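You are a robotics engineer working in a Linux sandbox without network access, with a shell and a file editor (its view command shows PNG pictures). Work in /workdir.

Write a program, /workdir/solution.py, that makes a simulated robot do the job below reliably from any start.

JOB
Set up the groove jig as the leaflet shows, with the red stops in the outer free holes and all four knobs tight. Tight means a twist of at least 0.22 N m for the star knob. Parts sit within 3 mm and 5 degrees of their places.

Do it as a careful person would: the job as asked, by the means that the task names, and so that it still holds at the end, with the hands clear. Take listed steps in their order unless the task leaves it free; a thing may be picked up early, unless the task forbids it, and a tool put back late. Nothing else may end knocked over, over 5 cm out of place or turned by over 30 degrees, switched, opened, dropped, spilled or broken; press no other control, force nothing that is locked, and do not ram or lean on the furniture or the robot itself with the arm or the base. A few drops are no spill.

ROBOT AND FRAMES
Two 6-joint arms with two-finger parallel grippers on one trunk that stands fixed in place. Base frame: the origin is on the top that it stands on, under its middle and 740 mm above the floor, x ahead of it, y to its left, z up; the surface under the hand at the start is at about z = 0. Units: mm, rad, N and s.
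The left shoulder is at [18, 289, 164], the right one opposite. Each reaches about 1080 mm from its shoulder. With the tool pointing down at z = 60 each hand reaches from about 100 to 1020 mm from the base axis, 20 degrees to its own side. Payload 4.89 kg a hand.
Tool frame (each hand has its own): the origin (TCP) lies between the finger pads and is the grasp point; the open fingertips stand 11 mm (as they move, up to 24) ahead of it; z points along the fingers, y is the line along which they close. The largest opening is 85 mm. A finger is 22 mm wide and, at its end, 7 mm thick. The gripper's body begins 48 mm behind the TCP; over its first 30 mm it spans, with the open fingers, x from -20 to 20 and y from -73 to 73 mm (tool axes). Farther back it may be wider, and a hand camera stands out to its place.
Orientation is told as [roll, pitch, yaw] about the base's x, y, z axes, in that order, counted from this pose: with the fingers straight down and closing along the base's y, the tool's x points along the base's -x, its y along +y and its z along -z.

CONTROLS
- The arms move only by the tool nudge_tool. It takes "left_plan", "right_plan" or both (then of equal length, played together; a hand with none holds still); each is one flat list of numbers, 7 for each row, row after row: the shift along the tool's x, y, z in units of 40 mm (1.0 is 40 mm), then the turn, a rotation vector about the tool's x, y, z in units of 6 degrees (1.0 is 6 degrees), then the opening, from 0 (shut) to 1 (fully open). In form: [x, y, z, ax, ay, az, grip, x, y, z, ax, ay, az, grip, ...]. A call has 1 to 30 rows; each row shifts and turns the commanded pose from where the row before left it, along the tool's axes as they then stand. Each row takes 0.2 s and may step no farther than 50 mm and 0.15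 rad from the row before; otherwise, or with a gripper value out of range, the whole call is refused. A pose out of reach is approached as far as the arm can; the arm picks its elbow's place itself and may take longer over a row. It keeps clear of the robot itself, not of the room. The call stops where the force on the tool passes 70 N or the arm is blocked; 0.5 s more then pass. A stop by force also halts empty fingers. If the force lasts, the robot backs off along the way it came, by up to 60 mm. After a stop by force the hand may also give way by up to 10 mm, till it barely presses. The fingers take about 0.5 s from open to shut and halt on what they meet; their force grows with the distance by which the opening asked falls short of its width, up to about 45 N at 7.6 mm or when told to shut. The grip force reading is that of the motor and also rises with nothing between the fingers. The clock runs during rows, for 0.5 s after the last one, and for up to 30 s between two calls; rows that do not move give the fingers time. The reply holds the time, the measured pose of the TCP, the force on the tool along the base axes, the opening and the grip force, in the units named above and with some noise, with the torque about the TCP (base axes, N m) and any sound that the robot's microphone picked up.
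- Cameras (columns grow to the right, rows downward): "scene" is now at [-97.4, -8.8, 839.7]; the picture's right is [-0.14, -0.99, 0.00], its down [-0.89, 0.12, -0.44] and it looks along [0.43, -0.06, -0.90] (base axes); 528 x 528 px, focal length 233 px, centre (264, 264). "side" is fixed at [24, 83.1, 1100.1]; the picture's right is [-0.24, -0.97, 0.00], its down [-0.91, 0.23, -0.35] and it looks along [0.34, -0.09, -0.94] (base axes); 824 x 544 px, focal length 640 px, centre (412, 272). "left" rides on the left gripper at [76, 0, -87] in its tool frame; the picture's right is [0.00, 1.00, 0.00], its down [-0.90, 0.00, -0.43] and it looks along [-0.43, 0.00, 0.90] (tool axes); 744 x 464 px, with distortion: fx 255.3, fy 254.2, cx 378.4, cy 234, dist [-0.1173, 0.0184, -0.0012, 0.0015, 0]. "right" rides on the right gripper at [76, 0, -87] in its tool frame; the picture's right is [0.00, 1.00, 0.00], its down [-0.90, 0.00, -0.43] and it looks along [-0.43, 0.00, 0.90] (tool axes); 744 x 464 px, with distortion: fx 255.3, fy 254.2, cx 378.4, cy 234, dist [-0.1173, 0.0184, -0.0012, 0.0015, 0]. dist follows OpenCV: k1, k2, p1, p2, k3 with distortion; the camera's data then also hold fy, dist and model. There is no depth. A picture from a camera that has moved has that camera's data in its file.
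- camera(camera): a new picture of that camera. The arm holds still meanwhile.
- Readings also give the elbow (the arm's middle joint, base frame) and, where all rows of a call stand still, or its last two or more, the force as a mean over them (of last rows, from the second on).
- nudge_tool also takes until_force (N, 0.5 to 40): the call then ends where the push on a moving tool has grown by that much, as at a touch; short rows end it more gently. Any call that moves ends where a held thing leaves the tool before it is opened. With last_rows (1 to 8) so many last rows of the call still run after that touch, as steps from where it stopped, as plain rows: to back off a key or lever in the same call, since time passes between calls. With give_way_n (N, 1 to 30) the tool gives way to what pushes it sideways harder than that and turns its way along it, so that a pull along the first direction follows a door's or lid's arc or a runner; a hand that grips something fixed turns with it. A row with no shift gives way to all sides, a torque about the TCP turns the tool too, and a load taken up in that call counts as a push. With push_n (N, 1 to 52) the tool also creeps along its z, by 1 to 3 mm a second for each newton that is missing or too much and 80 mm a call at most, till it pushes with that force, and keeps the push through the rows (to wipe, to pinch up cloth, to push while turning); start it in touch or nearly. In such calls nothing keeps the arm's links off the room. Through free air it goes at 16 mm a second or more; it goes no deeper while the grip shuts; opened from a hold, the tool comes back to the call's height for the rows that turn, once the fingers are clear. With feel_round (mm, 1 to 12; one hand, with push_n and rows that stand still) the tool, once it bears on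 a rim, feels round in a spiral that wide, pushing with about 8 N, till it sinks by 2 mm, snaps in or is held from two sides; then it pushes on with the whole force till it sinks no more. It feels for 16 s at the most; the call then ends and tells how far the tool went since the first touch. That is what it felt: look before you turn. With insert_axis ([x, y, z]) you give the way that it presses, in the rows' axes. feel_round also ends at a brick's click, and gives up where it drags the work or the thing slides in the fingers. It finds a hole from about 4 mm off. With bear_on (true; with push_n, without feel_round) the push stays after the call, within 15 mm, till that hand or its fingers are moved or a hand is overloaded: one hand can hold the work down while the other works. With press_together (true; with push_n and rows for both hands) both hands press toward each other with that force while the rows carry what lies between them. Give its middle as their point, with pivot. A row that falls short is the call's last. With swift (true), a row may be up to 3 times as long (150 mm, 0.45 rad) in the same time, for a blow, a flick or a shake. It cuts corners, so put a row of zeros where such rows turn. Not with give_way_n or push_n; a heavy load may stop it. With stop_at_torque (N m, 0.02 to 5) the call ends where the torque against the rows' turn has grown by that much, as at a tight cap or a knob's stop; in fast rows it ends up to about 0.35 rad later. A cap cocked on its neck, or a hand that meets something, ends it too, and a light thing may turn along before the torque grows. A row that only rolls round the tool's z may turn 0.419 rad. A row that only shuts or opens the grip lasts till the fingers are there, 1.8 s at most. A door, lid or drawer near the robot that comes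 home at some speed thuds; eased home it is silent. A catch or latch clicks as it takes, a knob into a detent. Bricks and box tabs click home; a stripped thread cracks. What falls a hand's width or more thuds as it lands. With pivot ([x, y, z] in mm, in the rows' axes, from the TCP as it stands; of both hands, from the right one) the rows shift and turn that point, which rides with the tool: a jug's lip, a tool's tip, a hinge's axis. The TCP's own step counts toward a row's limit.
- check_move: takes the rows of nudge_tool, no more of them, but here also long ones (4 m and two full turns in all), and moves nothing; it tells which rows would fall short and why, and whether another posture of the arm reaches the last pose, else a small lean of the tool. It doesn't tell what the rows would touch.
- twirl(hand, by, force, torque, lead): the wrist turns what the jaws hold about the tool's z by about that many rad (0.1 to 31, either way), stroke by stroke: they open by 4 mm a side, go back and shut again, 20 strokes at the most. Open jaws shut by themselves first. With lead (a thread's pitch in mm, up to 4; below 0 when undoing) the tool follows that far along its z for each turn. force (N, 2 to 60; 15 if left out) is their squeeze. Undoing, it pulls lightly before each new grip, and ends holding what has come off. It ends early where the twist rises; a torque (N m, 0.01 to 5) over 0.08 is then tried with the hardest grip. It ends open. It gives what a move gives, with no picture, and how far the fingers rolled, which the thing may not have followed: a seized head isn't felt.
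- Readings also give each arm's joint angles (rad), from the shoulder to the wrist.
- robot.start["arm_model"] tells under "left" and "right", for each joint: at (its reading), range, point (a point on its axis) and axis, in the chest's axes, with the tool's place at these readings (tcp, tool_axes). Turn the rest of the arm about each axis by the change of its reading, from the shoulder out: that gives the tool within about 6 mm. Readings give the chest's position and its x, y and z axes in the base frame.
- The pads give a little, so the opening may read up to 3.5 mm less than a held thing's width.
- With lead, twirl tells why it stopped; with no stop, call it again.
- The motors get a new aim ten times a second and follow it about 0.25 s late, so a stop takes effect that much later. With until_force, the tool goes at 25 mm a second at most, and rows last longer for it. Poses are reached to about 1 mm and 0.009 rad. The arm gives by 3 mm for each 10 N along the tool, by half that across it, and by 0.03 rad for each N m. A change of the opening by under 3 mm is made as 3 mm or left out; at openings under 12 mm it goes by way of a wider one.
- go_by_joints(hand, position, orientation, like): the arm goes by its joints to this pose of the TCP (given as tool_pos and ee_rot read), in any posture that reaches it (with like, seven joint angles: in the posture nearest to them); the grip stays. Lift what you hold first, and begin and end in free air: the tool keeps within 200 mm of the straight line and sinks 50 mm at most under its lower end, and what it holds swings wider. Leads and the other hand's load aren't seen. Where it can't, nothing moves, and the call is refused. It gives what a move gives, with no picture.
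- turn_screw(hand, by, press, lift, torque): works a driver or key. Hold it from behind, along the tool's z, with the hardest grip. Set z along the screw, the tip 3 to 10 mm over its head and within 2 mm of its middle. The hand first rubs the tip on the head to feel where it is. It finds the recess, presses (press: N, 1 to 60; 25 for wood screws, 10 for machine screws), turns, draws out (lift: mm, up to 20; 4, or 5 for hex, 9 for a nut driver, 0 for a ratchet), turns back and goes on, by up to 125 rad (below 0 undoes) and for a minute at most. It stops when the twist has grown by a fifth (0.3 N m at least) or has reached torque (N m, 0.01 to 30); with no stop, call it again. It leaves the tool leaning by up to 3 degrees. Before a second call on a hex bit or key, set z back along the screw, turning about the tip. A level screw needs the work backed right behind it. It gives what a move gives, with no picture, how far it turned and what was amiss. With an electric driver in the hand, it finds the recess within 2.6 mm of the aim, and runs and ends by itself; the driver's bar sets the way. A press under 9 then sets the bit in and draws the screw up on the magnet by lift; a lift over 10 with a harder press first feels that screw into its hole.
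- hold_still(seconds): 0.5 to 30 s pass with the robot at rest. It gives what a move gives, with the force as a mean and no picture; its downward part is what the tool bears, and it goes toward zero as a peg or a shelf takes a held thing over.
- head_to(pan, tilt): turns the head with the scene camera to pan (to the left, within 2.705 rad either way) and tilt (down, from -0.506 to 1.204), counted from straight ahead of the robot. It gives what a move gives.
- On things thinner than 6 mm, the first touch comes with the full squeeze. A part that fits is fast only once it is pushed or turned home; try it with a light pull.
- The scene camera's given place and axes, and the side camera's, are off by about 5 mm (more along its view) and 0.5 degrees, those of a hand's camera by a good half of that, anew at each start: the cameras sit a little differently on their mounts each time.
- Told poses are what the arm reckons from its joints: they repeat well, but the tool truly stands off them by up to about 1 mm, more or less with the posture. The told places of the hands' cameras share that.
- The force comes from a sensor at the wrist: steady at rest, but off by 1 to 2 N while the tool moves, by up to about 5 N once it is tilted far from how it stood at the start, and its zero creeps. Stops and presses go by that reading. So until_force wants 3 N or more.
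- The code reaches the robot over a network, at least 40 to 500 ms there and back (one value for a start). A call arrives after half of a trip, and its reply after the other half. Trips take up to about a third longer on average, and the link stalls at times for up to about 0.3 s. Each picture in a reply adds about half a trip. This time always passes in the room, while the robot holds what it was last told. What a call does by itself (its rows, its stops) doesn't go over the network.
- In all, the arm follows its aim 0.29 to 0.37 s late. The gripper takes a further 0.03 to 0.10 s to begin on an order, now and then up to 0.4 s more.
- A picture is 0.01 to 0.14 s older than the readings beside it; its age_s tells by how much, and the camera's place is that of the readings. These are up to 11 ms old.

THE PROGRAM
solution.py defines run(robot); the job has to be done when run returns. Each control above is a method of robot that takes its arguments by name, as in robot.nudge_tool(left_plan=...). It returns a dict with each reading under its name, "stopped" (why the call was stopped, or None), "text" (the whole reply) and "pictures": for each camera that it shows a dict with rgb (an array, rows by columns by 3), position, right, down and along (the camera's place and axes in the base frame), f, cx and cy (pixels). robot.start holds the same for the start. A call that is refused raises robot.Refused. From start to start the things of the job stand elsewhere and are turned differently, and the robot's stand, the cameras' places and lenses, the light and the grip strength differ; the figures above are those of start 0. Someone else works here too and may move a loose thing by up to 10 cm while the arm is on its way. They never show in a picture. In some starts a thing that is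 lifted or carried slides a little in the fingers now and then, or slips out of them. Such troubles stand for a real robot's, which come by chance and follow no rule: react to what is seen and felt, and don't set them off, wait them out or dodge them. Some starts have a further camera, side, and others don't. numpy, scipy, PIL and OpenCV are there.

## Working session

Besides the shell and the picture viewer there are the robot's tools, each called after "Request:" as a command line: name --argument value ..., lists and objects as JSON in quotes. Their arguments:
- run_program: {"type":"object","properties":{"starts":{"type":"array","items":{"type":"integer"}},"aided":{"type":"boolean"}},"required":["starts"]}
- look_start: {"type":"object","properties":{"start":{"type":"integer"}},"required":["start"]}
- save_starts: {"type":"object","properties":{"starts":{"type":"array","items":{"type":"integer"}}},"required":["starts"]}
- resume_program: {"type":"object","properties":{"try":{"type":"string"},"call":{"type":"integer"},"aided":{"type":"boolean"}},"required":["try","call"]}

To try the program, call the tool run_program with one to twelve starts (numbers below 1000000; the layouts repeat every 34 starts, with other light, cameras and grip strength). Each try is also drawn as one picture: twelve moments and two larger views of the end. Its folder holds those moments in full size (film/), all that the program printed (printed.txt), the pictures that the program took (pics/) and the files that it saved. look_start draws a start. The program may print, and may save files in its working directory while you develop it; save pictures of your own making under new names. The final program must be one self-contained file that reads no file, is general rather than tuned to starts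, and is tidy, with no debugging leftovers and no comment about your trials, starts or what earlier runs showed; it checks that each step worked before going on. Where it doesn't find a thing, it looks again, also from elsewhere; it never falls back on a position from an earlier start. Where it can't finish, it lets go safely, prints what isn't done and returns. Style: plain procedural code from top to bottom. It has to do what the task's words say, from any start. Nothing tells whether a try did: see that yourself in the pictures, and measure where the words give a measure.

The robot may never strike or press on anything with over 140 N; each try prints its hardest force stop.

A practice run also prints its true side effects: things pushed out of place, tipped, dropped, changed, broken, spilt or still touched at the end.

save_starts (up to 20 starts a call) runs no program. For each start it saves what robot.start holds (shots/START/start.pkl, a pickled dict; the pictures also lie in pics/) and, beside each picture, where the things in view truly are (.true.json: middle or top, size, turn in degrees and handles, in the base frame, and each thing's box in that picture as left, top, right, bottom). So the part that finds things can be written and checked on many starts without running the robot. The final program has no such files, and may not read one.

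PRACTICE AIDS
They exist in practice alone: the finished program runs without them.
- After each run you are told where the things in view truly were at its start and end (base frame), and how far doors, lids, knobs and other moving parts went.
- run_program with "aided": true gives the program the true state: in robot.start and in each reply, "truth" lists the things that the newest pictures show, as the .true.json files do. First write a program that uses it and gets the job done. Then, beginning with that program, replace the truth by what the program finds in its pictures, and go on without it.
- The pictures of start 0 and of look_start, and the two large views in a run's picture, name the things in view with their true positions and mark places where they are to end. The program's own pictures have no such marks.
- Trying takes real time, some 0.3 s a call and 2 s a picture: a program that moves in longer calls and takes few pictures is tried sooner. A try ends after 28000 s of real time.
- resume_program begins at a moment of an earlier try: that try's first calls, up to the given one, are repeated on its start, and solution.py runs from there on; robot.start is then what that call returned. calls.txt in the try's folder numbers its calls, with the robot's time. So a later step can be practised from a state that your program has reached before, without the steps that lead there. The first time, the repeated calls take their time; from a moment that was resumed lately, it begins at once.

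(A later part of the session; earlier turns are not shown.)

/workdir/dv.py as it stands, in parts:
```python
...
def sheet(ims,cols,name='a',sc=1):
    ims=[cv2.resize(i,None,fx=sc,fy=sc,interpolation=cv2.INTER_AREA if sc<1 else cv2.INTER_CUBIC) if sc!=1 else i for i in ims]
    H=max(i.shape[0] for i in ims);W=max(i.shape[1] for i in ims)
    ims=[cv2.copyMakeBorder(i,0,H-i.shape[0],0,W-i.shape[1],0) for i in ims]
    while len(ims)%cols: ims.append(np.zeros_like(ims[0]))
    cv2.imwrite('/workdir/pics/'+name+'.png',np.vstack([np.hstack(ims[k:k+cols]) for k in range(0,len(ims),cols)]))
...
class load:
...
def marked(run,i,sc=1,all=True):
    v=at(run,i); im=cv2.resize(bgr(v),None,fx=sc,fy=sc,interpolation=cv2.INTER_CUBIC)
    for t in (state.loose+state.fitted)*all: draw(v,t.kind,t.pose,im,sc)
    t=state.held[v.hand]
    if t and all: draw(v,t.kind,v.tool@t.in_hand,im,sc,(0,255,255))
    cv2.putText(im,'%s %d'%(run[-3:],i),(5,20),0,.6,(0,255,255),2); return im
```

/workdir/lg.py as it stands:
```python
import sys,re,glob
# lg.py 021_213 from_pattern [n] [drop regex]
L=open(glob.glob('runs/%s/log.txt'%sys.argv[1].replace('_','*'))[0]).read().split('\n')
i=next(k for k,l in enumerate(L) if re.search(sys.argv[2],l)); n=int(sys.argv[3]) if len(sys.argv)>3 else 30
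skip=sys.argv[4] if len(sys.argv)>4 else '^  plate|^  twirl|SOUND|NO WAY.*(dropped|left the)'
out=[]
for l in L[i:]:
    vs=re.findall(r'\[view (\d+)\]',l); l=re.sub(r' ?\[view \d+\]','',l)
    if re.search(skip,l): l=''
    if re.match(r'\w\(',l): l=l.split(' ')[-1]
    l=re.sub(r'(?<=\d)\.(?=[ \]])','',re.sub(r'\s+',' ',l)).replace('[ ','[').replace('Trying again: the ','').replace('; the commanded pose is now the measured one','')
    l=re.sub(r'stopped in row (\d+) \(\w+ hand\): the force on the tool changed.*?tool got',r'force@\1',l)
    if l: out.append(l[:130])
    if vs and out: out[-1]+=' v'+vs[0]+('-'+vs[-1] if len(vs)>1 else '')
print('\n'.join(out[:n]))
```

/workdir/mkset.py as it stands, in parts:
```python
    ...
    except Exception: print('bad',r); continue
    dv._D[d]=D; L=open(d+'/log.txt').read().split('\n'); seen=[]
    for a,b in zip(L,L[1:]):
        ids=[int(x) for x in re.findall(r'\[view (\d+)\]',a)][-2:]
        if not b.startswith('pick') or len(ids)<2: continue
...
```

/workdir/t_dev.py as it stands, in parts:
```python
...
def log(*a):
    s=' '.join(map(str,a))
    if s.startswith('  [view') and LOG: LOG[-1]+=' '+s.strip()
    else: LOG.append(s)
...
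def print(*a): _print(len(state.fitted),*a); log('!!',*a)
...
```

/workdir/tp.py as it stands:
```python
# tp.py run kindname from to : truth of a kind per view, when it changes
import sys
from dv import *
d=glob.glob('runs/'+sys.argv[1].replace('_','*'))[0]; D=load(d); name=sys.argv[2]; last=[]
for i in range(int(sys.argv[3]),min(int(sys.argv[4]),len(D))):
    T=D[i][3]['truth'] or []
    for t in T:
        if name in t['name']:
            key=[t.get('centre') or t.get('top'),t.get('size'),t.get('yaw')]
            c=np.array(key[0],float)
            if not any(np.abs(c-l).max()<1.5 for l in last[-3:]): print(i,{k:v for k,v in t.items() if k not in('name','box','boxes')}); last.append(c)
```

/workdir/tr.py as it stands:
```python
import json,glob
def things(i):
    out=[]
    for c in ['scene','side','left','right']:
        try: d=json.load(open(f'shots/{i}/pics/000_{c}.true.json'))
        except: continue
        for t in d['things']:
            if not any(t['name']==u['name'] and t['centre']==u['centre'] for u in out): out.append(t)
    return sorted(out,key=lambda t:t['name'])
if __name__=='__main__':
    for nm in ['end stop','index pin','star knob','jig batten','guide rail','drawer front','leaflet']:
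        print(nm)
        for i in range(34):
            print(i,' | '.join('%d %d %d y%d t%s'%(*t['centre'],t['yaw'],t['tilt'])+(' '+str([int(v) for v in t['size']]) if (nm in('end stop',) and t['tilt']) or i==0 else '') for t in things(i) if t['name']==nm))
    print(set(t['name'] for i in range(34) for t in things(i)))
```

Request:
run_program --starts '[291,276,294,274,298,293,277,304,289,283,299,305]' --aided true

```text
start 291: the program ran to its end; ended at 2100 s after 902 calls; force stops 0; side effects: none; picture: runs/023_start291/film.png
truly, at the start (base frame, mm): drawer front middle [319.0, 525.0, 9.0], turned -11.0 degrees; jig batten middle [173.0, 143.0, 10.0], turned -3.0 degrees; guide rail middle [221.0, 283.0, 5.0], turned 4.0 degrees; end stop middle [496.0, -186.0, 26.0], turned -90.0 degrees; index pin middle [264.0, -194.0, 29.0], turned 167.0 degrees; jig batten middle [211.0, -378.0, 10.0], turned 26.0 degrees; guide rail middle [340.0, 372.0, 5.0], turned -4.0 degrees; end stop middle [496.0, -236.0, 26.0], turned -90.0 degrees; index pin middle [437.0, -402.0, 29.0], turned 170.0 degrees; star knob middle [345.0, -359.0, 12.0], turned 17.0 degrees; star knob middle [337.0, -233.0, 12.0], turned 35.0 degrees; star knob middle [624.0, -331.0, 12.0], turned -155.0 degrees; star knob middle [501.0, -469.0, 12.0], turned -126.0 degrees; leaflet middle [566.0, 68.0, 133.0], turned -88.0 degrees
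truly, at the end (base frame, mm): 
1 Trying again: the batten slipped out of the right hand.
5 Trying again: the rail slipped out of the left hand.
12 Trying again: the stop does not go in.
12 Trying again: the stop does not go in.
12 Trying again: the stop does not lie as it was thought to.
12 Trying again: the stop does not lie as it was thought to.
12 Trying again: the stop does not sit in its place.
12 Trying again: the stop does not lie as it was thought to.
12 Trying again: the stop does not go in.
12 Trying again: the stop does not lie as it was thought to.
12 Trying again: the stop does not lie as it was thought to.
12 Trying again: the stop does not lie as it was thought to.
12 Trying again: the stop does not lie as it was thought to.
12 Trying again: the stop does not lie as it was thought to.
12 Trying again: the stop does not lie as it was thought to.
12 Trying again: the left hand got no grip on the stop.
12 Stopped: the stop could not be fitted. Not fitted: stop.

start 276: the program ran to its end; ended at 1631 s after 587 calls; force stops 0; side effects: none; picture: runs/023_start276/film.png
truly, at the start (base frame, mm): drawer front middle [278.0, 338.0, 9.0], turned -12.0 degrees; jig batten middle [321.0, -309.0, 10.0], turned 80.0 degrees; guide rail middle [332.0, 160.0, 5.0], turned 0.0 degrees; end stop middle [520.0, -235.0, 13.0], turned 179.0 degrees; index pin middle [343.0, -519.0, 29.0], turned -53.0 degrees; jig batten middle [275.0, -590.0, 10.0], turned 93.0 degrees; guide rail middle [412.0, 234.0, 5.0], turned -5.0 degrees; end stop middle [546.0, -386.0, 26.0], turned -90.0 degrees; index pin middle [412.0, -381.0, 29.0], turned -51.0 degrees; star knob middle [318.0, -455.0, 12.0], turned 50.0 degrees; star knob middle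 [385.0, -453.0, 12.0], turned -60.0 degrees; star knob middle [688.0, -530.0, 12.0], turned -138.0 degrees; star knob middle [490.0, -618.0, 12.0], turned -1.0 degrees; leaflet middle [629.0, -76.0, 133.0], turned -90.0 degrees
truly, at the end (base frame, mm): drawer front middle [396.0, -76.0, 27.0], turned -90.0 degrees; jig batten middle [396.0, 74.0, 27.0], turned 90.0 degrees; guide rail middle [334.0, -76.0, 42.0], turned -90.0 degrees; end stop middle [396.0, -168.0, 50.0], turned -90.0 degrees; index pin middle [396.0, -193.0, 37.0], turned 9.0 degrees; jig batten middle [396.0, -226.0, 27.0], turned 90.0 degrees; guide rail middle [458.0, -76.0, 42.0], turned -90.0 degrees; end stop middle [396.0, 17.0, 50.0], turned -90.0 degrees; index pin middle [396.0, 41.0, 37.0], turned 14.0 degrees; star knob middle [334.0, 74.0, 59.0], turned 98.0 degrees; star knob middle [458.0, 74.0, 59.0], turned -22.0 degrees; star knob middle [458.0, -226.0, 59.0], turned -83.0 degrees; star knob middle [334.0, -226.0, 59.0], turned 35.0 degrees
7 Trying again: the knob has slid in the fingers.
7 Trying again: the knob does not lie as it was thought to.
12 Trying again: the stop has slid in the fingers.
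13 The jig is set up, with all four knobs tight.

start 294: the program ran to its end; ended at 1442 s after 548 calls; force stops 0; side effects: none; picture: runs/023_start294/film.png
truly, at the start (base frame, mm): drawer front middle [298.0, 453.0, 9.0], turned -9.0 degrees; jig batten middle [286.0, -219.0, 10.0], turned -94.0 degrees; guide rail middle [431.0, 272.0, 5.0], turned -180.0 degrees; end stop middle [427.0, -187.0, 9.0], turned 89.0 degrees; index pin middle [449.0, -209.0, 29.0], turned 7.0 degrees; jig batten middle [266.0, -311.0, 10.0], turned -85.0 degrees; guide rail middle [376.0, 348.0, 5.0], turned -2.0 degrees; end stop middle [546.0, -286.0, 26.0], turned -90.0 degrees; index pin middle [409.0, -308.0, 29.0], turned 36.0 degrees; star knob middle [384.0, -424.0, 12.0], turned -50.0 degrees; star knob middle [470.0, -450.0, 12.0], turned 134.0 degrees; star knob middle [234.0, -463.0, 12.0], turned 34.0 degrees; star knob middle [449.0, -516.0, 12.0], turned 134.0 degrees; leaflet middle [633.0, 24.0, 133.0], turned -90.0 degrees
truly, at the end (base frame, mm): drawer front middle [396.0, 25.0, 27.0], turned 90.0 degrees; jig batten middle [397.0, 175.0, 27.0], turned -90.0 degrees; guide rail middle [458.0, 24.0, 42.0], turned 90.0 degrees; end stop middle [396.0, -68.0, 50.0], turned 90.0 degrees; index pin middle [396.0, -93.0, 37.0], turned 22.0 degrees; jig batten middle [396.0, -126.0, 27.0], turned -90.0 degrees; guide rail middle [334.0, 23.0, 42.0], turned -90.0 degrees; end stop middle [396.0, 116.0, 50.0], turned -90.0 degrees; index pin middle [396.0, 141.0, 37.0], turned 93.0 degrees; star knob middle [458.0, 174.0, 59.0], turned 2.0 degrees; star knob middle [334.0, 174.0, 59.0], turned 179.0 degrees; star knob middle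 [458.0, -126.0, 59.0], turned 127.0 degrees; star knob middle [334.0, -126.0, 59.0], turned -173.0 degrees
2 Trying again: the front does not lie as it was thought to.
2 Trying again: the front slipped out of the left hand.
13 The jig is set up, with all four knobs tight.

start 274: the program ran to its end; ended at 2629 s after 1271 calls; force stops 0; side effects: none; picture: runs/023_start274/film.png
truly, at the start (base frame, mm): drawer front middle [365.0, 508.0, 9.0], turned -1.0 degrees; jig batten middle [217.0, -157.0, 10.0], turned -94.0 degrees; guide rail middle [300.0, 298.0, 5.0], turned -5.0 degrees; end stop middle [470.0, 150.0, 9.0], turned -134.0 degrees; index pin middle [187.0, -344.0, 9.0], turned 102.0 degrees; jig batten middle [272.0, -235.0, 10.0], turned -92.0 degrees; guide rail middle [401.0, 390.0, 5.0], turned -2.0 degrees; end stop middle [463.0, -179.0, 26.0], turned -73.0 degrees; index pin middle [352.0, -375.0, 29.0], turned 150.0 degrees; star knob middle [273.0, -330.0, 12.0], turned -178.0 degrees; star knob middle [300.0, -398.0, 12.0], turned 63.0 degrees; star knob middle [393.0, -487.0, 12.0], turned -156.0 degrees; star knob middle [205.0, -447.0, 12.0], turned -135.0 degrees; leaflet middle [583.0, 74.0, 133.0], turned -90.0 degrees
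truly, at the end (base frame, mm): drawer front middle [346.0, 74.0, 27.0], turned -90.0 degrees; jig batten middle [346.0, -76.0, 27.0], turned -90.0 degrees; guide rail middle [284.0, 75.0, 42.0], turned -90.0 degrees; end stop middle [310.0, -147.0, 13.0], turned 83.0 degrees; index pin middle [346.0, -43.0, 37.0], turned 39.0 degrees; jig batten middle [346.0, 225.0, 27.0], turned -90.0 degrees; guide rail middle [408.0, 74.0, 42.0], turned -90.0 degrees; end stop middle [346.0, 166.0, 50.0], turned -90.0 degrees; index pin middle [346.0, 191.0, 37.0], turned -134.0 degrees; star knob middle [408.0, 224.0, 59.0], turned -140.0 degrees; star knob middle [284.0, 224.0, 59.0], turned 96.0 degrees; star knob middle [284.0, -76.0, 59.0], turned -174.0 degrees; star knob middle [408.0, -76.0, 59.0], turned -110.0 degrees
6 Trying again: the left hand got no grip on the rail.
6 Trying again: the left hand got no grip on the rail.
6 Trying again: the rail does not lie as it was thought to.
12 Trying again: the stop does not sit in its place.
12 Trying again: the stop does not go in.
12 Trying again: the stop does not lie as it was thought to.
12 Trying again: the stop does not go in.
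12 Trying again: the stop slipped out of the right hand.
12 Trying again: the stop slipped out of the right hand.
12 Trying again: the stop does not go in.
12 Trying again: the stop does not go in.
12 Trying again: the stop does not go in.
12 Trying again: the stop slipped out of the right hand.
12 Trying again: the stop does not go in.
12 Trying again: the stop slipped out of the right hand.
12 Trying again: the stop does not go in.
12 Trying again: the stop does not go in.
12 Stopped: the stop could not be fitted. Not fitted: stop.

start 298: the program ran to its end; ended at 1387 s after 521 calls; force stops 0; side effects: none; picture: runs/023_start298/film.png
truly, at the start (base frame, mm): drawer front middle [270.0, 385.0, 9.0], turned -164.0 degrees; jig batten middle [243.0, -464.0, 10.0], turned -84.0 degrees; guide rail middle [311.0, 154.0, 5.0], turned 7.0 degrees; end stop middle [546.0, -336.0, 26.0], turned -90.0 degrees; index pin middle [389.0, -451.0, 29.0], turned -128.0 degrees; jig batten middle [313.0, -316.0, 10.0], turned -111.0 degrees; guide rail middle [381.0, 234.0, 5.0], turned 1.0 degrees; end stop middle [546.0, -386.0, 26.0], turned -90.0 degrees; index pin middle [407.0, -518.0, 29.0], turned 95.0 degrees; star knob middle [337.0, -576.0, 12.0], turned -142.0 degrees; star knob middle [475.0, -511.0, 12.0], turned 124.0 degrees; star knob middle [517.0, -626.0, 12.0], turned 47.0 degrees; leaflet middle [623.0, -57.0, 133.0], turned -92.0 degrees
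truly, at the end (base frame, mm): drawer front middle [396.0, -77.0, 27.0], turned 90.0 degrees; jig batten middle [397.0, -226.0, 27.0], turned -90.0 degrees; guide rail middle [334.0, -76.0, 42.0], turned -90.0 degrees; end stop middle [396.0, -168.0, 50.0], turned -90.0 degrees; index pin middle [395.0, 41.0, 37.0], turned -73.0 degrees; jig batten middle [396.0, 74.0, 27.0], turned -90.0 degrees; guide rail middle [458.0, -76.0, 42.0], turned -90.0 degrees; end stop middle [396.0, 15.0, 50.0], turned -90.0 degrees; index pin middle [396.0, -193.0, 37.0], turned 143.0 degrees; star knob middle [334.0, 74.0, 59.0], turned -65.0 degrees; star knob middle [458.0, -226.0, 59.0], turned 27.0 degrees; star knob middle [458.0, 74.0, 59.0], turned -173.0 degrees; star knob middle [334.0, -226.0, 59.0], turned 96.0 degrees
11 Trying again: the stop does not lie as it was thought to.
12 Trying again: the stop does not lie as it was thought to.
13 The jig is set up, with all four knobs tight.

start 293: the program ran to its end; ended at 2375 s after 1213 calls; force stops 0; side effects: none; picture: runs/023_start293/film.png
truly, at the start (base frame, mm): drawer front middle [388.0, 529.0, 9.0], turned 5.0 degrees; jig batten middle [337.0, -187.0, 10.0], turned -82.0 degrees; guide rail middle [323.0, 252.0, 5.0], turned 5.0 degrees; end stop middle [546.0, -236.0, 26.0], turned -90.0 degrees; index pin middle [277.0, -484.0, 29.0], turned -3.0 degrees; jig batten middle [320.0, -258.0, 10.0], turned -86.0 degrees; guide rail middle [344.0, 374.0, 5.0], turned 4.0 degrees; end stop middle [546.0, -286.0, 26.0], turned -90.0 degrees; index pin middle [519.0, -482.0, 29.0], turned 43.0 degrees; star knob middle [430.0, -503.0, 12.0], turned 44.0 degrees; star knob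 middle [158.0, -369.0, 12.0], turned 99.0 degrees; star knob middle [386.0, -419.0, 12.0], turned -140.0 degrees; star knob middle [592.0, -442.0, 12.0], turned -22.0 degrees; leaflet middle [626.0, 58.0, 133.0], turned -89.0 degrees
truly, at the end (base frame, mm): drawer front middle [396.0, 24.0, 27.0], turned -90.0 degrees; jig batten middle [396.0, -126.0, 27.0], turned -90.0 degrees; guide rail middle [458.0, 23.0, 42.0], turned -90.0 degrees; end stop middle [396.0, -68.0, 55.0], turned -91.0 degrees; index pin middle [396.0, 141.0, 37.0], turned 75.0 degrees; jig batten middle [396.0, 174.0, 27.0], turned -90.0 degrees; guide rail middle [334.0, 24.0, 42.0], turned -90.0 degrees; end stop middle [396.0, 116.0, 50.0], turned -90.0 degrees; index pin middle [396.0, -93.0, 37.0], turned 119.0 degrees; star knob middle [334.0, 174.0, 59.0], turned 125.0 degrees; star knob middle [458.0, -126.0, 59.0], turned 129.0 degrees; star knob middle [458.0, 174.0, 59.0], turned -80.0 degrees; star knob middle [334.0, -126.0, 59.0], turned 5.0 degrees
12 Trying again: the stop does not go in.
12 Trying again: the stop does not sit in its place.
12 Trying again: the stop does not sit in its place.
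12 Trying again: the stop does not sit in its place.
12 Trying again: the stop does not go in.
12 Trying again: the stop does not sit in its place.
12 Trying again: the stop does not sit in its place.
12 Trying again: the stop does not sit in its place.
12 Trying again: the stop does not go in.
12 Trying again: the stop does not lie as it was thought to.
12 Trying again: the stop does not lie as it was thought to.
12 Trying again: the stop does not sit in its place.
12 Trying again: the stop does not sit in its place.
12 Trying again: the stop does not sit in its place.
12 Stopped: the stop could not be fitted. Not fitted: stop.

start 277: the program ran to its end; ended at 837 s after 605 calls; force stops 0; side effects: none; picture: runs/023_start277/film.png
truly, at the start (base frame, mm): drawer front middle [271.0, 506.0, 9.0], turned -43.0 degrees; jig batten middle [171.0, -69.0, 10.0], turned 176.0 degrees; guide rail middle [318.0, 277.0, 5.0], turned 1.0 degrees; end stop middle [496.0, -236.0, 26.0], turned -90.0 degrees; index pin middle [627.0, -241.0, 29.0], turned -22.0 degrees; jig batten middle [224.0, -375.0, 10.0], turned 18.0 degrees; guide rail middle [312.0, 347.0, 5.0], turned -177.0 degrees; end stop middle [496.0, -286.0, 26.0], turned -90.0 degrees; index pin middle [326.0, -373.0, 29.0], turned -29.0 degrees; star knob middle [384.0, -411.0, 12.0], turned -80.0 degrees; star knob middle [401.0, -493.0, 12.0], turned 6.0 degrees; star knob middle [482.0, -398.0, 12.0], turned -166.0 degrees; star knob middle [473.0, -495.0, 12.0], turned 92.0 degrees; leaflet middle [571.0, 24.0, 133.0], turned -87.0 degrees
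truly, at the end (base frame, mm): drawer front middle [346.0, 24.0, 27.0], turned 90.0 degrees; jig batten middle [345.0, 174.0, 28.0], turned 90.0 degrees; guide rail middle [318.0, 284.0, 5.0], turned 3.0 degrees; end stop middle [496.0, -236.0, 26.0], turned -90.0 degrees; index pin middle [403.0, -187.0, 9.0], turned 82.0 degrees; jig batten middle [346.0, -126.0, 28.0], turned -90.0 degrees; guide rail middle [312.0, 347.0, 5.0], turned -177.0 degrees; end stop middle [496.0, -286.0, 26.0], turned -90.0 degrees; index pin middle [346.0, 141.0, 37.0], turned 41.0 degrees; star knob middle [384.0, -411.0, 12.0], turned -80.0 degrees; star knob middle [401.0, -493.0, 12.0], turned 6.0 degrees; star knob middle [482.0, -398.0, 12.0], turned -166.0 degrees; star knob middle [473.0, -495.0, 12.0], turned 92.0 degrees
1 Trying again: the batten does not lie as it was thought to.
4 Trying again: the pin has slid in the fingers.
4 Trying again: the pin does not lie as it was thought to.
4 Trying again: the right hand got no grip on the pin.
4 Trying again: the right hand got no grip on the pin.
4 Trying again: the left hand got no grip on the pin.
4 Trying again: the left hand got no grip on the pin.
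4 Trying again: the left hand got no grip on the pin.
4 Trying again: the left hand got no grip on the pin.
4 Trying again: the pin has slid in the fingers.
4 Trying again: the pin does not go in.
4 Trying again: the pin does not lie as it was thought to.
4 Trying again: the pin does not go in.
4 Trying again: the pin does not go in.
4 Trying again: the pin does not lie as it was thought to.
4 Stopped: the pin could not be fitted. Not fitted: pin, rail, rail, knob, knob, knob, knob, stop, stop.

start 304: the program ran to its end; ended at 1450 s after 516 calls; force stops 0; side effects: none; picture: runs/023_start304/film.png
truly, at the start (base frame, mm): drawer front middle [314.0, 373.0, 9.0], turned 31.0 degrees; jig batten middle [140.0, -174.0, 10.0], turned -80.0 degrees; guide rail middle [333.0, 167.0, 5.0], turned 0.0 degrees; end stop middle [546.0, -336.0, 26.0], turned -90.0 degrees; index pin middle [402.0, -503.0, 29.0], turned -26.0 degrees; jig batten middle [283.0, -277.0, 10.0], turned -101.0 degrees; guide rail middle [391.0, 230.0, 5.0], turned 2.0 degrees; end stop middle [546.0, -386.0, 26.0], turned -90.0 degrees; index pin middle [350.0, -596.0, 29.0], turned 13.0 degrees; star knob middle [308.0, -455.0, 12.0], turned -152.0 degrees; star knob middle [196.0, -397.0, 12.0], turned 32.0 degrees; star knob middle [432.0, -322.0, 12.0], turned -83.0 degrees; star knob middle [617.0, -572.0, 12.0], turned -80.0 degrees; leaflet middle [625.0, -53.0, 133.0], turned -88.0 degrees
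truly, at the end (base frame, mm): drawer front middle [396.0, -76.0, 27.0], turned -90.0 degrees; jig batten middle [396.0, 75.0, 27.0], turned -90.0 degrees; guide rail middle [334.0, -75.0, 42.0], turned -90.0 degrees; end stop middle [396.0, 16.0, 50.0], turned -90.0 degrees; index pin middle [396.0, 41.0, 37.0], turned 51.0 degrees; jig batten middle [396.0, -227.0, 27.0], turned -90.0 degrees; guide rail middle [459.0, -75.0, 42.0], turned -90.0 degrees; end stop middle [396.0, -168.0, 50.0], turned -90.0 degrees; index pin middle [396.0, -193.0, 37.0], turned 86.0 degrees; star knob middle [334.0, 74.0, 59.0], turned -81.0 degrees; star knob middle [458.0, -226.0, 59.0], turned 38.0 degrees; star knob middle [458.0, 74.0, 59.0], turned -51.0 degrees; star knob middle [334.0, -226.0, 59.0], turned -89.0 degrees
1 Trying again: the batten does not lie as it was thought to.
13 The jig is set up, with all four knobs tight.

start 289: the program ran to its end; ended at 1496 s after 570 calls; force stops 0; side effects: none; picture: runs/023_start289/film.png
truly, at the start (base frame, mm): drawer front middle [170.0, 253.0, 9.0], turned 178.0 degrees; jig batten middle [260.0, -333.0, 10.0], turned -92.0 degrees; guide rail middle [336.0, 119.0, 5.0], turned 0.0 degrees; end stop middle [496.0, -386.0, 26.0], turned -90.0 degrees; index pin middle [460.0, -578.0, 29.0], turned -124.0 degrees; jig batten middle [289.0, -449.0, 10.0], turned 47.0 degrees; guide rail middle [336.0, 188.0, 5.0], turned 0.0 degrees; end stop middle [496.0, -436.0, 26.0], turned -90.0 degrees; index pin middle [374.0, -551.0, 29.0], turned -88.0 degrees; star knob middle [522.0, -610.0, 12.0], turned 165.0 degrees; star knob middle [329.0, -677.0, 12.0], turned 96.0 degrees; star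 knob middle [157.0, -650.0, 12.0], turned 158.0 degrees; star knob middle [587.0, -554.0, 12.0], turned 119.0 degrees; leaflet middle [556.0, -147.0, 133.0], turned -90.0 degrees
truly, at the end (base frame, mm): drawer front middle [347.0, -127.0, 27.0], turned 90.0 degrees; jig batten middle [346.0, -277.0, 27.0], turned -90.0 degrees; guide rail middle [283.0, -126.0, 42.0], turned -90.0 degrees; end stop middle [346.0, -219.0, 50.0], turned -90.0 degrees; index pin middle [346.0, -9.0, 37.0], turned -56.0 degrees; jig batten middle [346.0, 24.0, 27.0], turned 90.0 degrees; guide rail middle [408.0, -127.0, 42.0], turned -90.0 degrees; end stop middle [346.0, -34.0, 50.0], turned -90.0 degrees; index pin middle [346.0, -243.0, 37.0], turned -40.0 degrees; star knob middle [284.0, 24.0, 59.0], turned -142.0 degrees; star knob middle [408.0, 24.0, 59.0], turned 111.0 degrees; star knob middle [284.0, -276.0, 59.0], turned 144.0 degrees; star knob middle [408.0, -276.0, 59.0], turned 128.0 degrees; leaflet middle [556.0, -147.0, 133.0], turned -90.0 degrees
2 Trying again: the front slipped out of the left hand.
2 Trying again: the front slipped out of the left hand.
13 The jig is set up, with all four knobs tight.

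start 283: the program ran to its end; ended at 1468 s after 588 calls; force stops 0; side effects: none; picture: runs/023_start283/film.png
truly, at the start (base frame, mm): drawer front middle [420.0, 516.0, 9.0], turned 9.0 degrees; jig batten middle [300.0, -144.0, 10.0], turned -103.0 degrees; guide rail middle [379.0, 326.0, 5.0], turned 2.0 degrees; end stop middle [546.0, -186.0, 26.0], turned -90.0 degrees; index pin middle [333.0, -316.0, 29.0], turned 136.0 degrees; jig batten middle [312.0, -237.0, 10.0], turned -91.0 degrees; guide rail middle [406.0, 397.0, 5.0], turned 0.0 degrees; end stop middle [546.0, -236.0, 26.0], turned -90.0 degrees; index pin middle [402.0, -304.0, 29.0], turned 149.0 degrees; star knob middle [337.0, -391.0, 12.0], turned -9.0 degrees; star knob middle [196.0, -338.0, 12.0], turned 133.0 degrees; star knob middle [663.0, -381.0, 12.0], turned 60.0 degrees; star knob middle [516.0, -404.0, 12.0], turned 72.0 degrees; leaflet middle [600.0, 52.0, 133.0], turned -88.0 degrees
truly, at the end (base frame, mm): drawer front middle [396.0, 74.0, 27.0], turned -90.0 degrees; jig batten middle [396.0, -76.0, 27.0], turned -90.0 degrees; guide rail middle [458.0, 74.0, 42.0], turned -90.0 degrees; end stop middle [396.0, -18.0, 50.0], turned -90.0 degrees; index pin middle [396.0, 191.0, 37.0], turned -177.0 degrees; jig batten middle [395.0, 224.0, 27.0], turned -90.0 degrees; guide rail middle [334.0, 74.0, 42.0], turned -90.0 degrees; end stop middle [396.0, 166.0, 50.0], turned -90.0 degrees; index pin middle [396.0, -43.0, 37.0], turned -172.0 degrees; star knob middle [458.0, 224.0, 59.0], turned 27.0 degrees; star knob middle [334.0, -76.0, 59.0], turned 121.0 degrees; star knob middle [334.0, 224.0, 59.0], turned 96.0 degrees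; star knob middle [458.0, -76.0, 59.0], turned 25.0 degrees
2 Trying again: the front does not lie as it was thought to.
13 The jig is set up, with all four knobs tight.

start 299: the program ran to its end; ended at 1590 s after 725 calls; force stops 1, the hardest at 70 N; side effects: none; picture: runs/023_start299/film.png
truly, at the start (base frame, mm): drawer front middle [507.0, 430.0, 9.0], turned 4.0 degrees; jig batten middle [334.0, -205.0, 10.0], turned 82.0 degrees; guide rail middle [406.0, 536.0, 5.0], turned -7.0 degrees; end stop middle [546.0, -236.0, 26.0], turned -90.0 degrees; index pin middle [529.0, -423.0, 29.0], turned -105.0 degrees; jig batten middle [247.0, -305.0, 10.0], turned -87.0 degrees; guide rail middle [513.0, 342.0, 5.0], turned -1.0 degrees; end stop middle [546.0, -286.0, 26.0], turned -90.0 degrees; index pin middle [697.0, -316.0, 29.0], turned 90.0 degrees; star knob middle [416.0, -464.0, 12.0], turned -33.0 degrees; star knob middle [211.0, -383.0, 12.0], turned 87.0 degrees; star knob middle [192.0, -510.0, 12.0], turned -94.0 degrees; star knob middle [294.0, -398.0, 12.0], turned 62.0 degrees; leaflet middle [618.0, 35.0, 133.0], turned -91.0 degrees
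truly, at the end (base frame, mm): drawer front middle [396.0, 24.0, 27.0], turned -90.0 degrees; jig batten middle [396.0, 174.0, 27.0], turned 90.0 degrees; guide rail middle [334.0, 23.0, 42.0], turned -90.0 degrees; end stop middle [397.0, -68.0, 50.0], turned -90.0 degrees; index pin middle [396.0, 141.0, 37.0], turned -46.0 degrees; jig batten middle [397.0, -126.0, 27.0], turned -90.0 degrees; guide rail middle [458.0, 24.0, 42.0], turned -90.0 degrees; end stop middle [396.0, 116.0, 50.0], turned -90.0 degrees; index pin middle [396.0, -92.0, 37.0], turned 152.0 degrees; star knob middle [458.0, 174.0, 59.0], turned 3.0 degrees; star knob middle [334.0, -126.0, 59.0], turned 97.0 degrees; star knob middle [458.0, -126.0, 59.0], turned -53.0 degrees; star knob middle [334.0, 174.0, 59.0], turned 64.0 degrees
4 Trying again: the right hand found no way to the pin.
6 Trying again: the rail slipped out of the left hand.
6 Trying again: the rail does not lie as it was thought to.
9 Trying again: the knob does not lie as it was thought to.
11 Trying again: the stop does not sit in its place.
11 Trying again: the stop does not go in.
11 Trying again: the stop does not go in.
13 The jig is set up, with all four knobs tight.

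start 305: the program ran to its end; ended at 2960 s after 1340 calls; force stops 0; side effects: none; picture: runs/023_start305/film.png
truly, at the start (base frame, mm): drawer front middle [328.0, 491.0, 9.0], turned -65.0 degrees; jig batten middle [260.0, -449.0, 10.0], turned -165.0 degrees; guide rail middle [251.0, 261.0, 5.0], turned -1.0 degrees; end stop middle [496.0, -236.0, 26.0], turned -90.0 degrees; index pin middle [601.0, -273.0, 29.0], turned -60.0 degrees; jig batten middle [163.0, -203.0, 10.0], turned -85.0 degrees; guide rail middle [333.0, 323.0, 5.0], turned 1.0 degrees; end stop middle [496.0, -286.0, 26.0], turned -90.0 degrees; index pin middle [371.0, -216.0, 29.0], turned -144.0 degrees; star knob middle [509.0, -428.0, 12.0], turned 177.0 degrees; star knob middle [312.0, -303.0, 12.0], turned -111.0 degrees; star knob middle [391.0, -424.0, 12.0], turned -52.0 degrees; star knob middle [317.0, -241.0, 12.0], turned -5.0 degrees; leaflet middle [568.0, 37.0, 133.0], turned -89.0 degrees
truly, at the end (base frame, mm): drawer front middle [346.0, 24.0, 27.0], turned 90.0 degrees; jig batten middle [346.0, -126.0, 27.0], turned -90.0 degrees; guide rail middle [284.0, 24.0, 42.0], turned -90.0 degrees; end stop middle [317.0, -295.0, 13.0], turned -54.0 degrees; index pin middle [346.0, -93.0, 37.0], turned -34.0 degrees; jig batten middle [346.0, 175.0, 27.0], turned -90.0 degrees; guide rail middle [409.0, 24.0, 42.0], turned -90.0 degrees; end stop middle [193.0, -113.0, 13.0], turned -179.0 degrees; index pin middle [346.0, 141.0, 37.0], turned -116.0 degrees; star knob middle [408.0, -126.0, 59.0], turned -173.0 degrees; star knob middle [408.0, 174.0, 59.0], turned -81.0 degrees; star knob middle [284.0, -126.0, 59.0], turned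 -23.0 degrees; star knob middle [284.0, 174.0, 59.0], turned 33.0 degrees
1 Trying again: the batten does not lie as it was thought to.
12 Trying again: the stop does not go in.
12 Trying again: the stop does not go in.
12 Trying again: the stop does not go in.
12 Trying again: the stop does not go in.
12 Trying again: the stop does not go in.
12 Trying again: the stop does not go in.
12 Trying again: the stop does not go in.
12 Trying again: the stop does not go in.
12 Trying again: the stop does not go in.
12 Trying again: the stop does not go in.
12 Trying again: the stop does not go in.
12 Trying again: the stop does not go in.
12 Trying again: the stop does not go in.
12 Trying again: the stop does not go in.
12 Stopped: the stop could not be fitted. Not fitted: stop.
```

```bash
cd /workdir; python3 lg.py 023_305 'stop t=' 62 '^  twirl|SOUND'
```

```text
# 401 stop t=1329 real=1005 v84-85
pick stop right [497 -286 22] 0.85 [-0.2 -0 -0 ] 0.002 tilt 0.0 cost 0.84
 grasp 18.0 [-0.3 -0.1 0.5] [-0.4, -0.3, 2.0] v86
 held 0.9 0.9 [-0.09 -0.14 0.15] [0 -0.004 -0.001]
 plate 1.0 34 [0.22 -0 -0.02] 0.6 v87
 held 1.0 1.0 [0.03 0.3 -0.03] [-0 -0.003 0 ]
 plate 1.0 34 [0.3 -0 -0.03] 0.6
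 lower None [0.4 0.4 0.8] [0.1 -0.1 0.6 0 -0.01 -0.01]
 seat stopped in row 7 (ri [0.5 0.4 -0.1] [-0.7 -0.8 1.6 0.09 -0.05 -0.03] v88-89
 plate 1.0 40 [0.1 -0 -0.01] 0.8
 seated 0.9 96 [0.39 0.22 -0.53] [0.7 0.6] (np.float32(0.0), np.float32(-2.25))
# 428 stop t=1370 real=1035 v90-91
pick stop right [497 -236 22] 0.89 [0.1 -0.3 -0 ] 0.001 tilt 0.0 cost 0.82
 grasp 18.0 [-0.2 0.3 0.8] [-1.4, -0.9, 5.7] v92
 held 0.92 0.92 [0.54 -0.03 0.34] [0 -0.013 0.001]
 plate 0.0 0 [0 0 0] 0.0 v93
 held 0.91 0.91 [0.24 0 0.14] [0 -0.007 -0 ]
 plate 0.0 0 [0 0 0] 0.0
 lower None [0.7 0.3 3.5] [3 -0.9 8.2 -0.06 0 0.06]
 lower None [1 0.4 3.3] [3 -0.4 8 -0.05 0.25 0.06] v94
 held 0.89 0.89 [-0.21 -0.04 0.05] [0 -0.003 -0 ]
 plate 0.0 0 [0 0 0] 0.0
 lower None [1 -0.2 3.6] [0.2 -2.9 10.5 0.03 -0.35 0.12]
 lower None [1.4 -0 3.3] [1.2 -1.6 8.9 0.06 0.03 0.04] v95
 held 0.91 0.91 [-0.15 0.17 0.02] [-0 -0 -0]
 plate 0.0 0 [0 0 0] 0.0
 lower None [0.1 -0.2 5 ] [-3.4 -1.9 14 -0.05 0.15 0.11]
 lower None [0.4 0 4.8] [-2.7 -1.9 13.7 0.04 0.41 0.03] v96
 held 0.95 0.95 [0.23 -0.21 0 ] [0 -0 0.001]
 plate 0.0 0 [0 0 0] 0.0
 lower None [0.2 0.1 2.7] [-1.9 -1.4 8.9 0.06 -0.51 -0.04]
 lower None [2.5 -0.3 1.7] [4.7 1.2 4.7 -0.04 -0.28 0.09] v97
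 held 0.87 0.87 [-0.18 0.17 0.01] [-0 -0.003 -0 ]
 plate 0.0 0 [0 0 0] 0.0
 lower stopped in row 7 (ri [-0.5 0.2 8.2] [-1.3 0.5 1.7 -0.1 -0.08 -0.01] v98
 held 0.94 0.94 [0.31 -0.16 -0.1 ] [0 -0.008 0.002]
 plate 1.0 38 [0.07 -0.03 0.01] 0.3 v99
 held 0.89 0.89 [0.35 0.45 0.19] [-0.001 -0.007 -0 ]
 plate 0.0 0 [0 0 0] 0.0
 lower None [0.2 0.1 2 ] [0.6 -1 5 0.08 -0.39 -0.03]
 lower None [0.6 -0 1.7] [0.7 -1.8 5.7 0.01 -0.5 -0.11]
!! stop does not go in. v100
 held 0.9 0.9 [-0.59 -0.28 0.01] [0 -0.002 0.001]
 put down [298.1 -217.4 17.8] True v101-104
pick stop left [347 116 60] 0.56 [-1 1.5 -7.4] 0.137 tilt 0.17 cost 1.06
 grasp 18.0 [-0.3 0.1 -0.3] [-0.2, 0.2, 0.8] v105
 held 0.61 0.41 [-2.49 0.06 3.98] [-0 -0.024 -0.003]
 plate 0.0 0 [0 0 0] 0.0 v106
 held 0.6 0.6 [-0.25 -0.22 0.09] [0 0.009 -0.001]
 plate 0.0 0 [0 0 0] 0.0
 lower None [1.2 -0.5 9.8] [1.1 4.6 20.1 0.08 0.16 -0.1 ]
 lower None [1.2 -1 9.8] [0.6 5.8 19.9 0.1 0.1 -0.13] v107
 held 0.71 0.53 [-2.63 0.05 4.77] [-0.001 0.024 -0.004]
 plate 0.0 0 [0 0 0] 0.0 v108
 held 0.69 0.69 [0.14 0.05 0.29] [-0 0.001 -0.001]
 plate 0.0 0 [0 0 0] 0.0
 lower None [0.7 -1 5.8] [0.6 2.7 11.8 0.09 0 0 ]
 lower None [0.6 -1.8 5.9] [-2.1 1.5 11.5 -0.08 -0.04 0.02] v109
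 held 0.65 0.65 [-0.94 0.07 0.22] [-0.001 0.024 -0.001]
 plate 0.0 0 [0 0 0] 0.0 v110
 held 0.7 0.7 [0.08 -0.21 0.08] [0 0.008 -0 ]
 plate 0.0 0 [0 0 0] 0.0
```

```bash
cd /workdir && cat > d1.py <<'E'
from dv import *
ims=[]
for i in (87,93,97,99):
    for m in (0,1):
        im=marked('023*305',i,2,m); ims.append(im[0:760,450:1060])
sheet([ims[0],ims[2],ims[3]],3); print('ok')
E
python3 d1.py; python3 tp.py 023_305 rail 60 100 | cut -c1-200
```

```text
ok
60 {'centre': [284.0, 24.0, 42.0], 'size': [340.0, 38.0, 10.0], 'yaw': -90.0, 'tilt': 0, 'foot_top_z': [37.0, 47.0]}
60 {'centre': [409.0, 24.0, 42.0], 'size': [340.0, 38.0, 10.0], 'yaw': -90.0, 'tilt': 0, 'foot_top_z': [37.0, 47.0]}
```

View /workdir/pics/a.png

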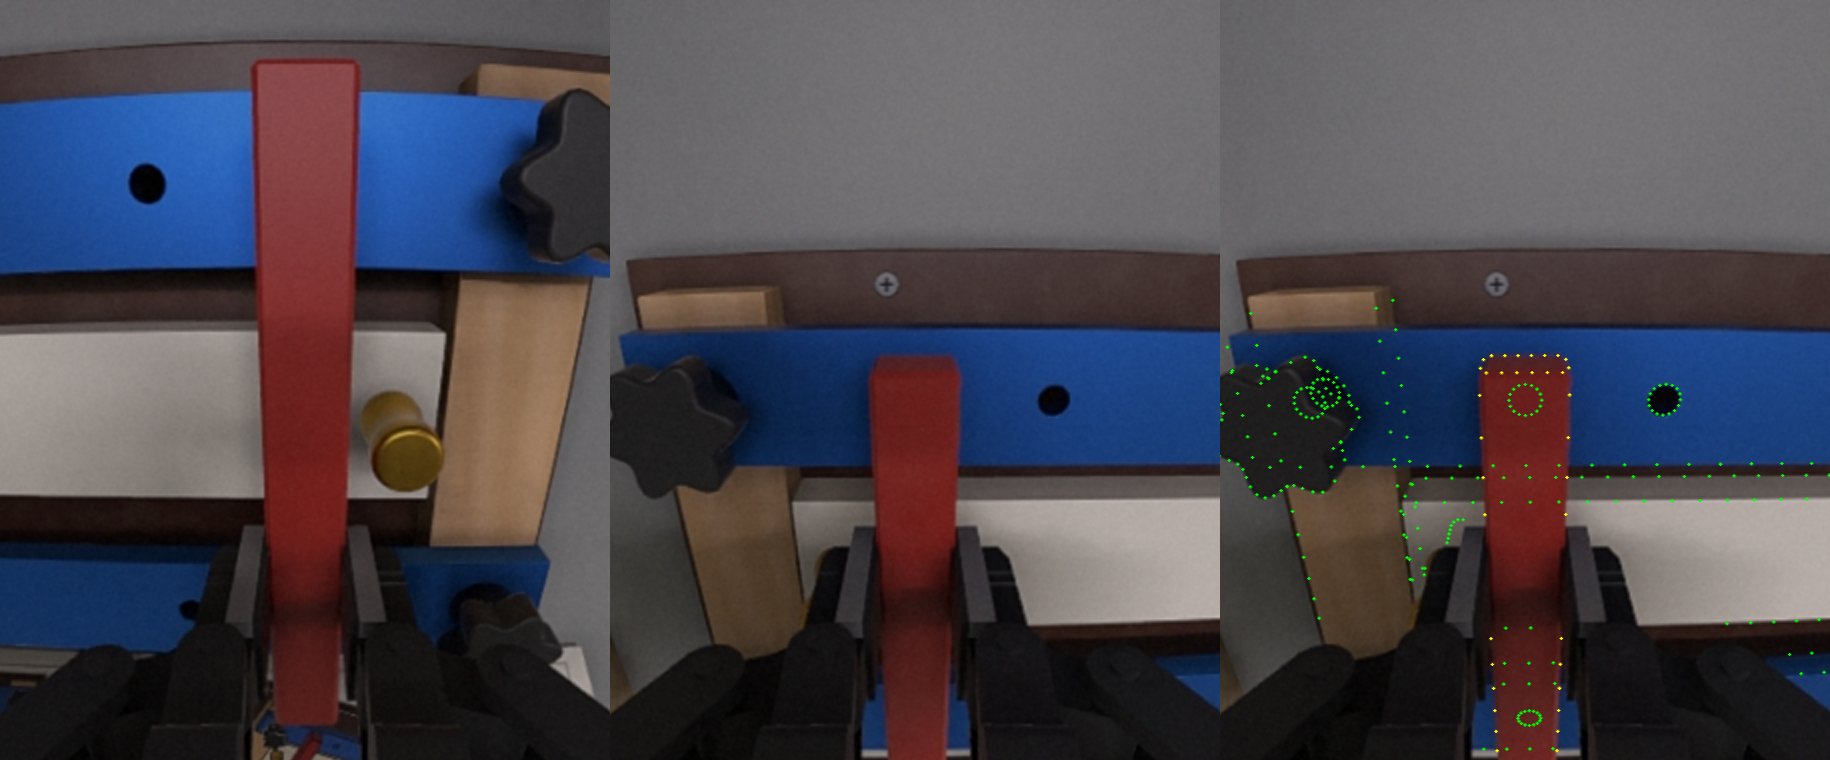

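```bash
cd /workdir && cat > d1.py <<'E'
from dv import *
import sys
for d in sorted(glob.glob('/workdir/runs/023_*')):
    L=open(d+'/log.txt').read().split('\n'); D=load(d); out=[]
    for i,l in enumerate(L):
        if l.startswith('pick stop'):
            j=next(k for k in range(i+1,len(L)) if L[k][:2] in('!!','# ','pi') )
            blk=L[i:j]; low=[k for k,b in enumerate(blk) if b.startswith('  lower')]
            if not low: continue
            v=int(re.findall(r'view (\d+)',' '.join(blk[:low[0]]))[-1]); _,h,_,rep,st=D[v]; H=pickle.loads(st)['held'][h]['in_hand']
            out.append('%s%d x%.0f p%.0f n%d %s'%(h[0],v,H[0,3],np.degrees(np.arcsin(H[2,0])*np.sign(H[0,0])),len(low),'OK' if L[j][0]=='#' or 'set up' in L[j] else re.sub(r' ?\[view.*','',L[j])[-9:]))
    print(d[-3:],' | '.join(out[:7]))
E
python3 d1.py
```

```text
274 r98 x27 p-0 n1 OK | l111 x55 p20 n8 ts place. | r122 x27 p0 n11 ot go in. | r136 x27 p0 n12 ot go in. | l163 x56 p20 n12 ot go in. | r176 x27 p0 n11 ot go in. | r189 x28 p-0 n11 ot go in.
276 r98 x27 p0 n1 OK | l107 x54 p21 n8  fingers. | r116 x27 p0 n1 OK
277 
283 r117 x27 p0 n1 OK | r123 x-46 p1 n1 OK
289 r98 x27 p0 n1 OK | r104 x-27 p1 n1 OK
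291 r104 x26 p0 n1 OK | r110 x-26 p-0 n10 ot go in. | l122 x28 p-1 n11 ot go in. | r139 x28 p-0 n7 ts place. | l152 x26 p0 n12 ot go in.
293 r95 x27 p-0 n1 OK | r101 x27 p0 n12 ot go in. | r114 x27 p-0 n8 ts place. | r125 x27 p0 n7 ts place. | r136 x27 p0 n8 ts place. | r147 x27 p0 n12 ot go in. | r160 x27 p0 n8 ts place.
294 r100 x26 p1 n2 OK | l109 x56 p20 n1 OK
298 r96 x-27 p1 n1 OK | r104 x-28 p1 n2 OK
299 r103 x26 p-0 n7 ts place. | l114 x27 p-0 n10 ot go in. | l126 x27 p0 n11 ot go in. | l139 x27 p0 n1 OK | r145 x-27 p0 n1 OK
304 r97 x27 p1 n1 OK | r103 x28 p-0 n1 OK
305 r87 x26 p0 n1 OK | r93 x-27 p1 n11 ot go in. | l106 x-29 p-9 n11 ot go in. | r123 x28 p0 n12 ot go in. | r136 x27 p0 n12 ot go in. | r149 x27 p0 n11 ot go in. | r162 x27 p0 n12 ot go in.
```

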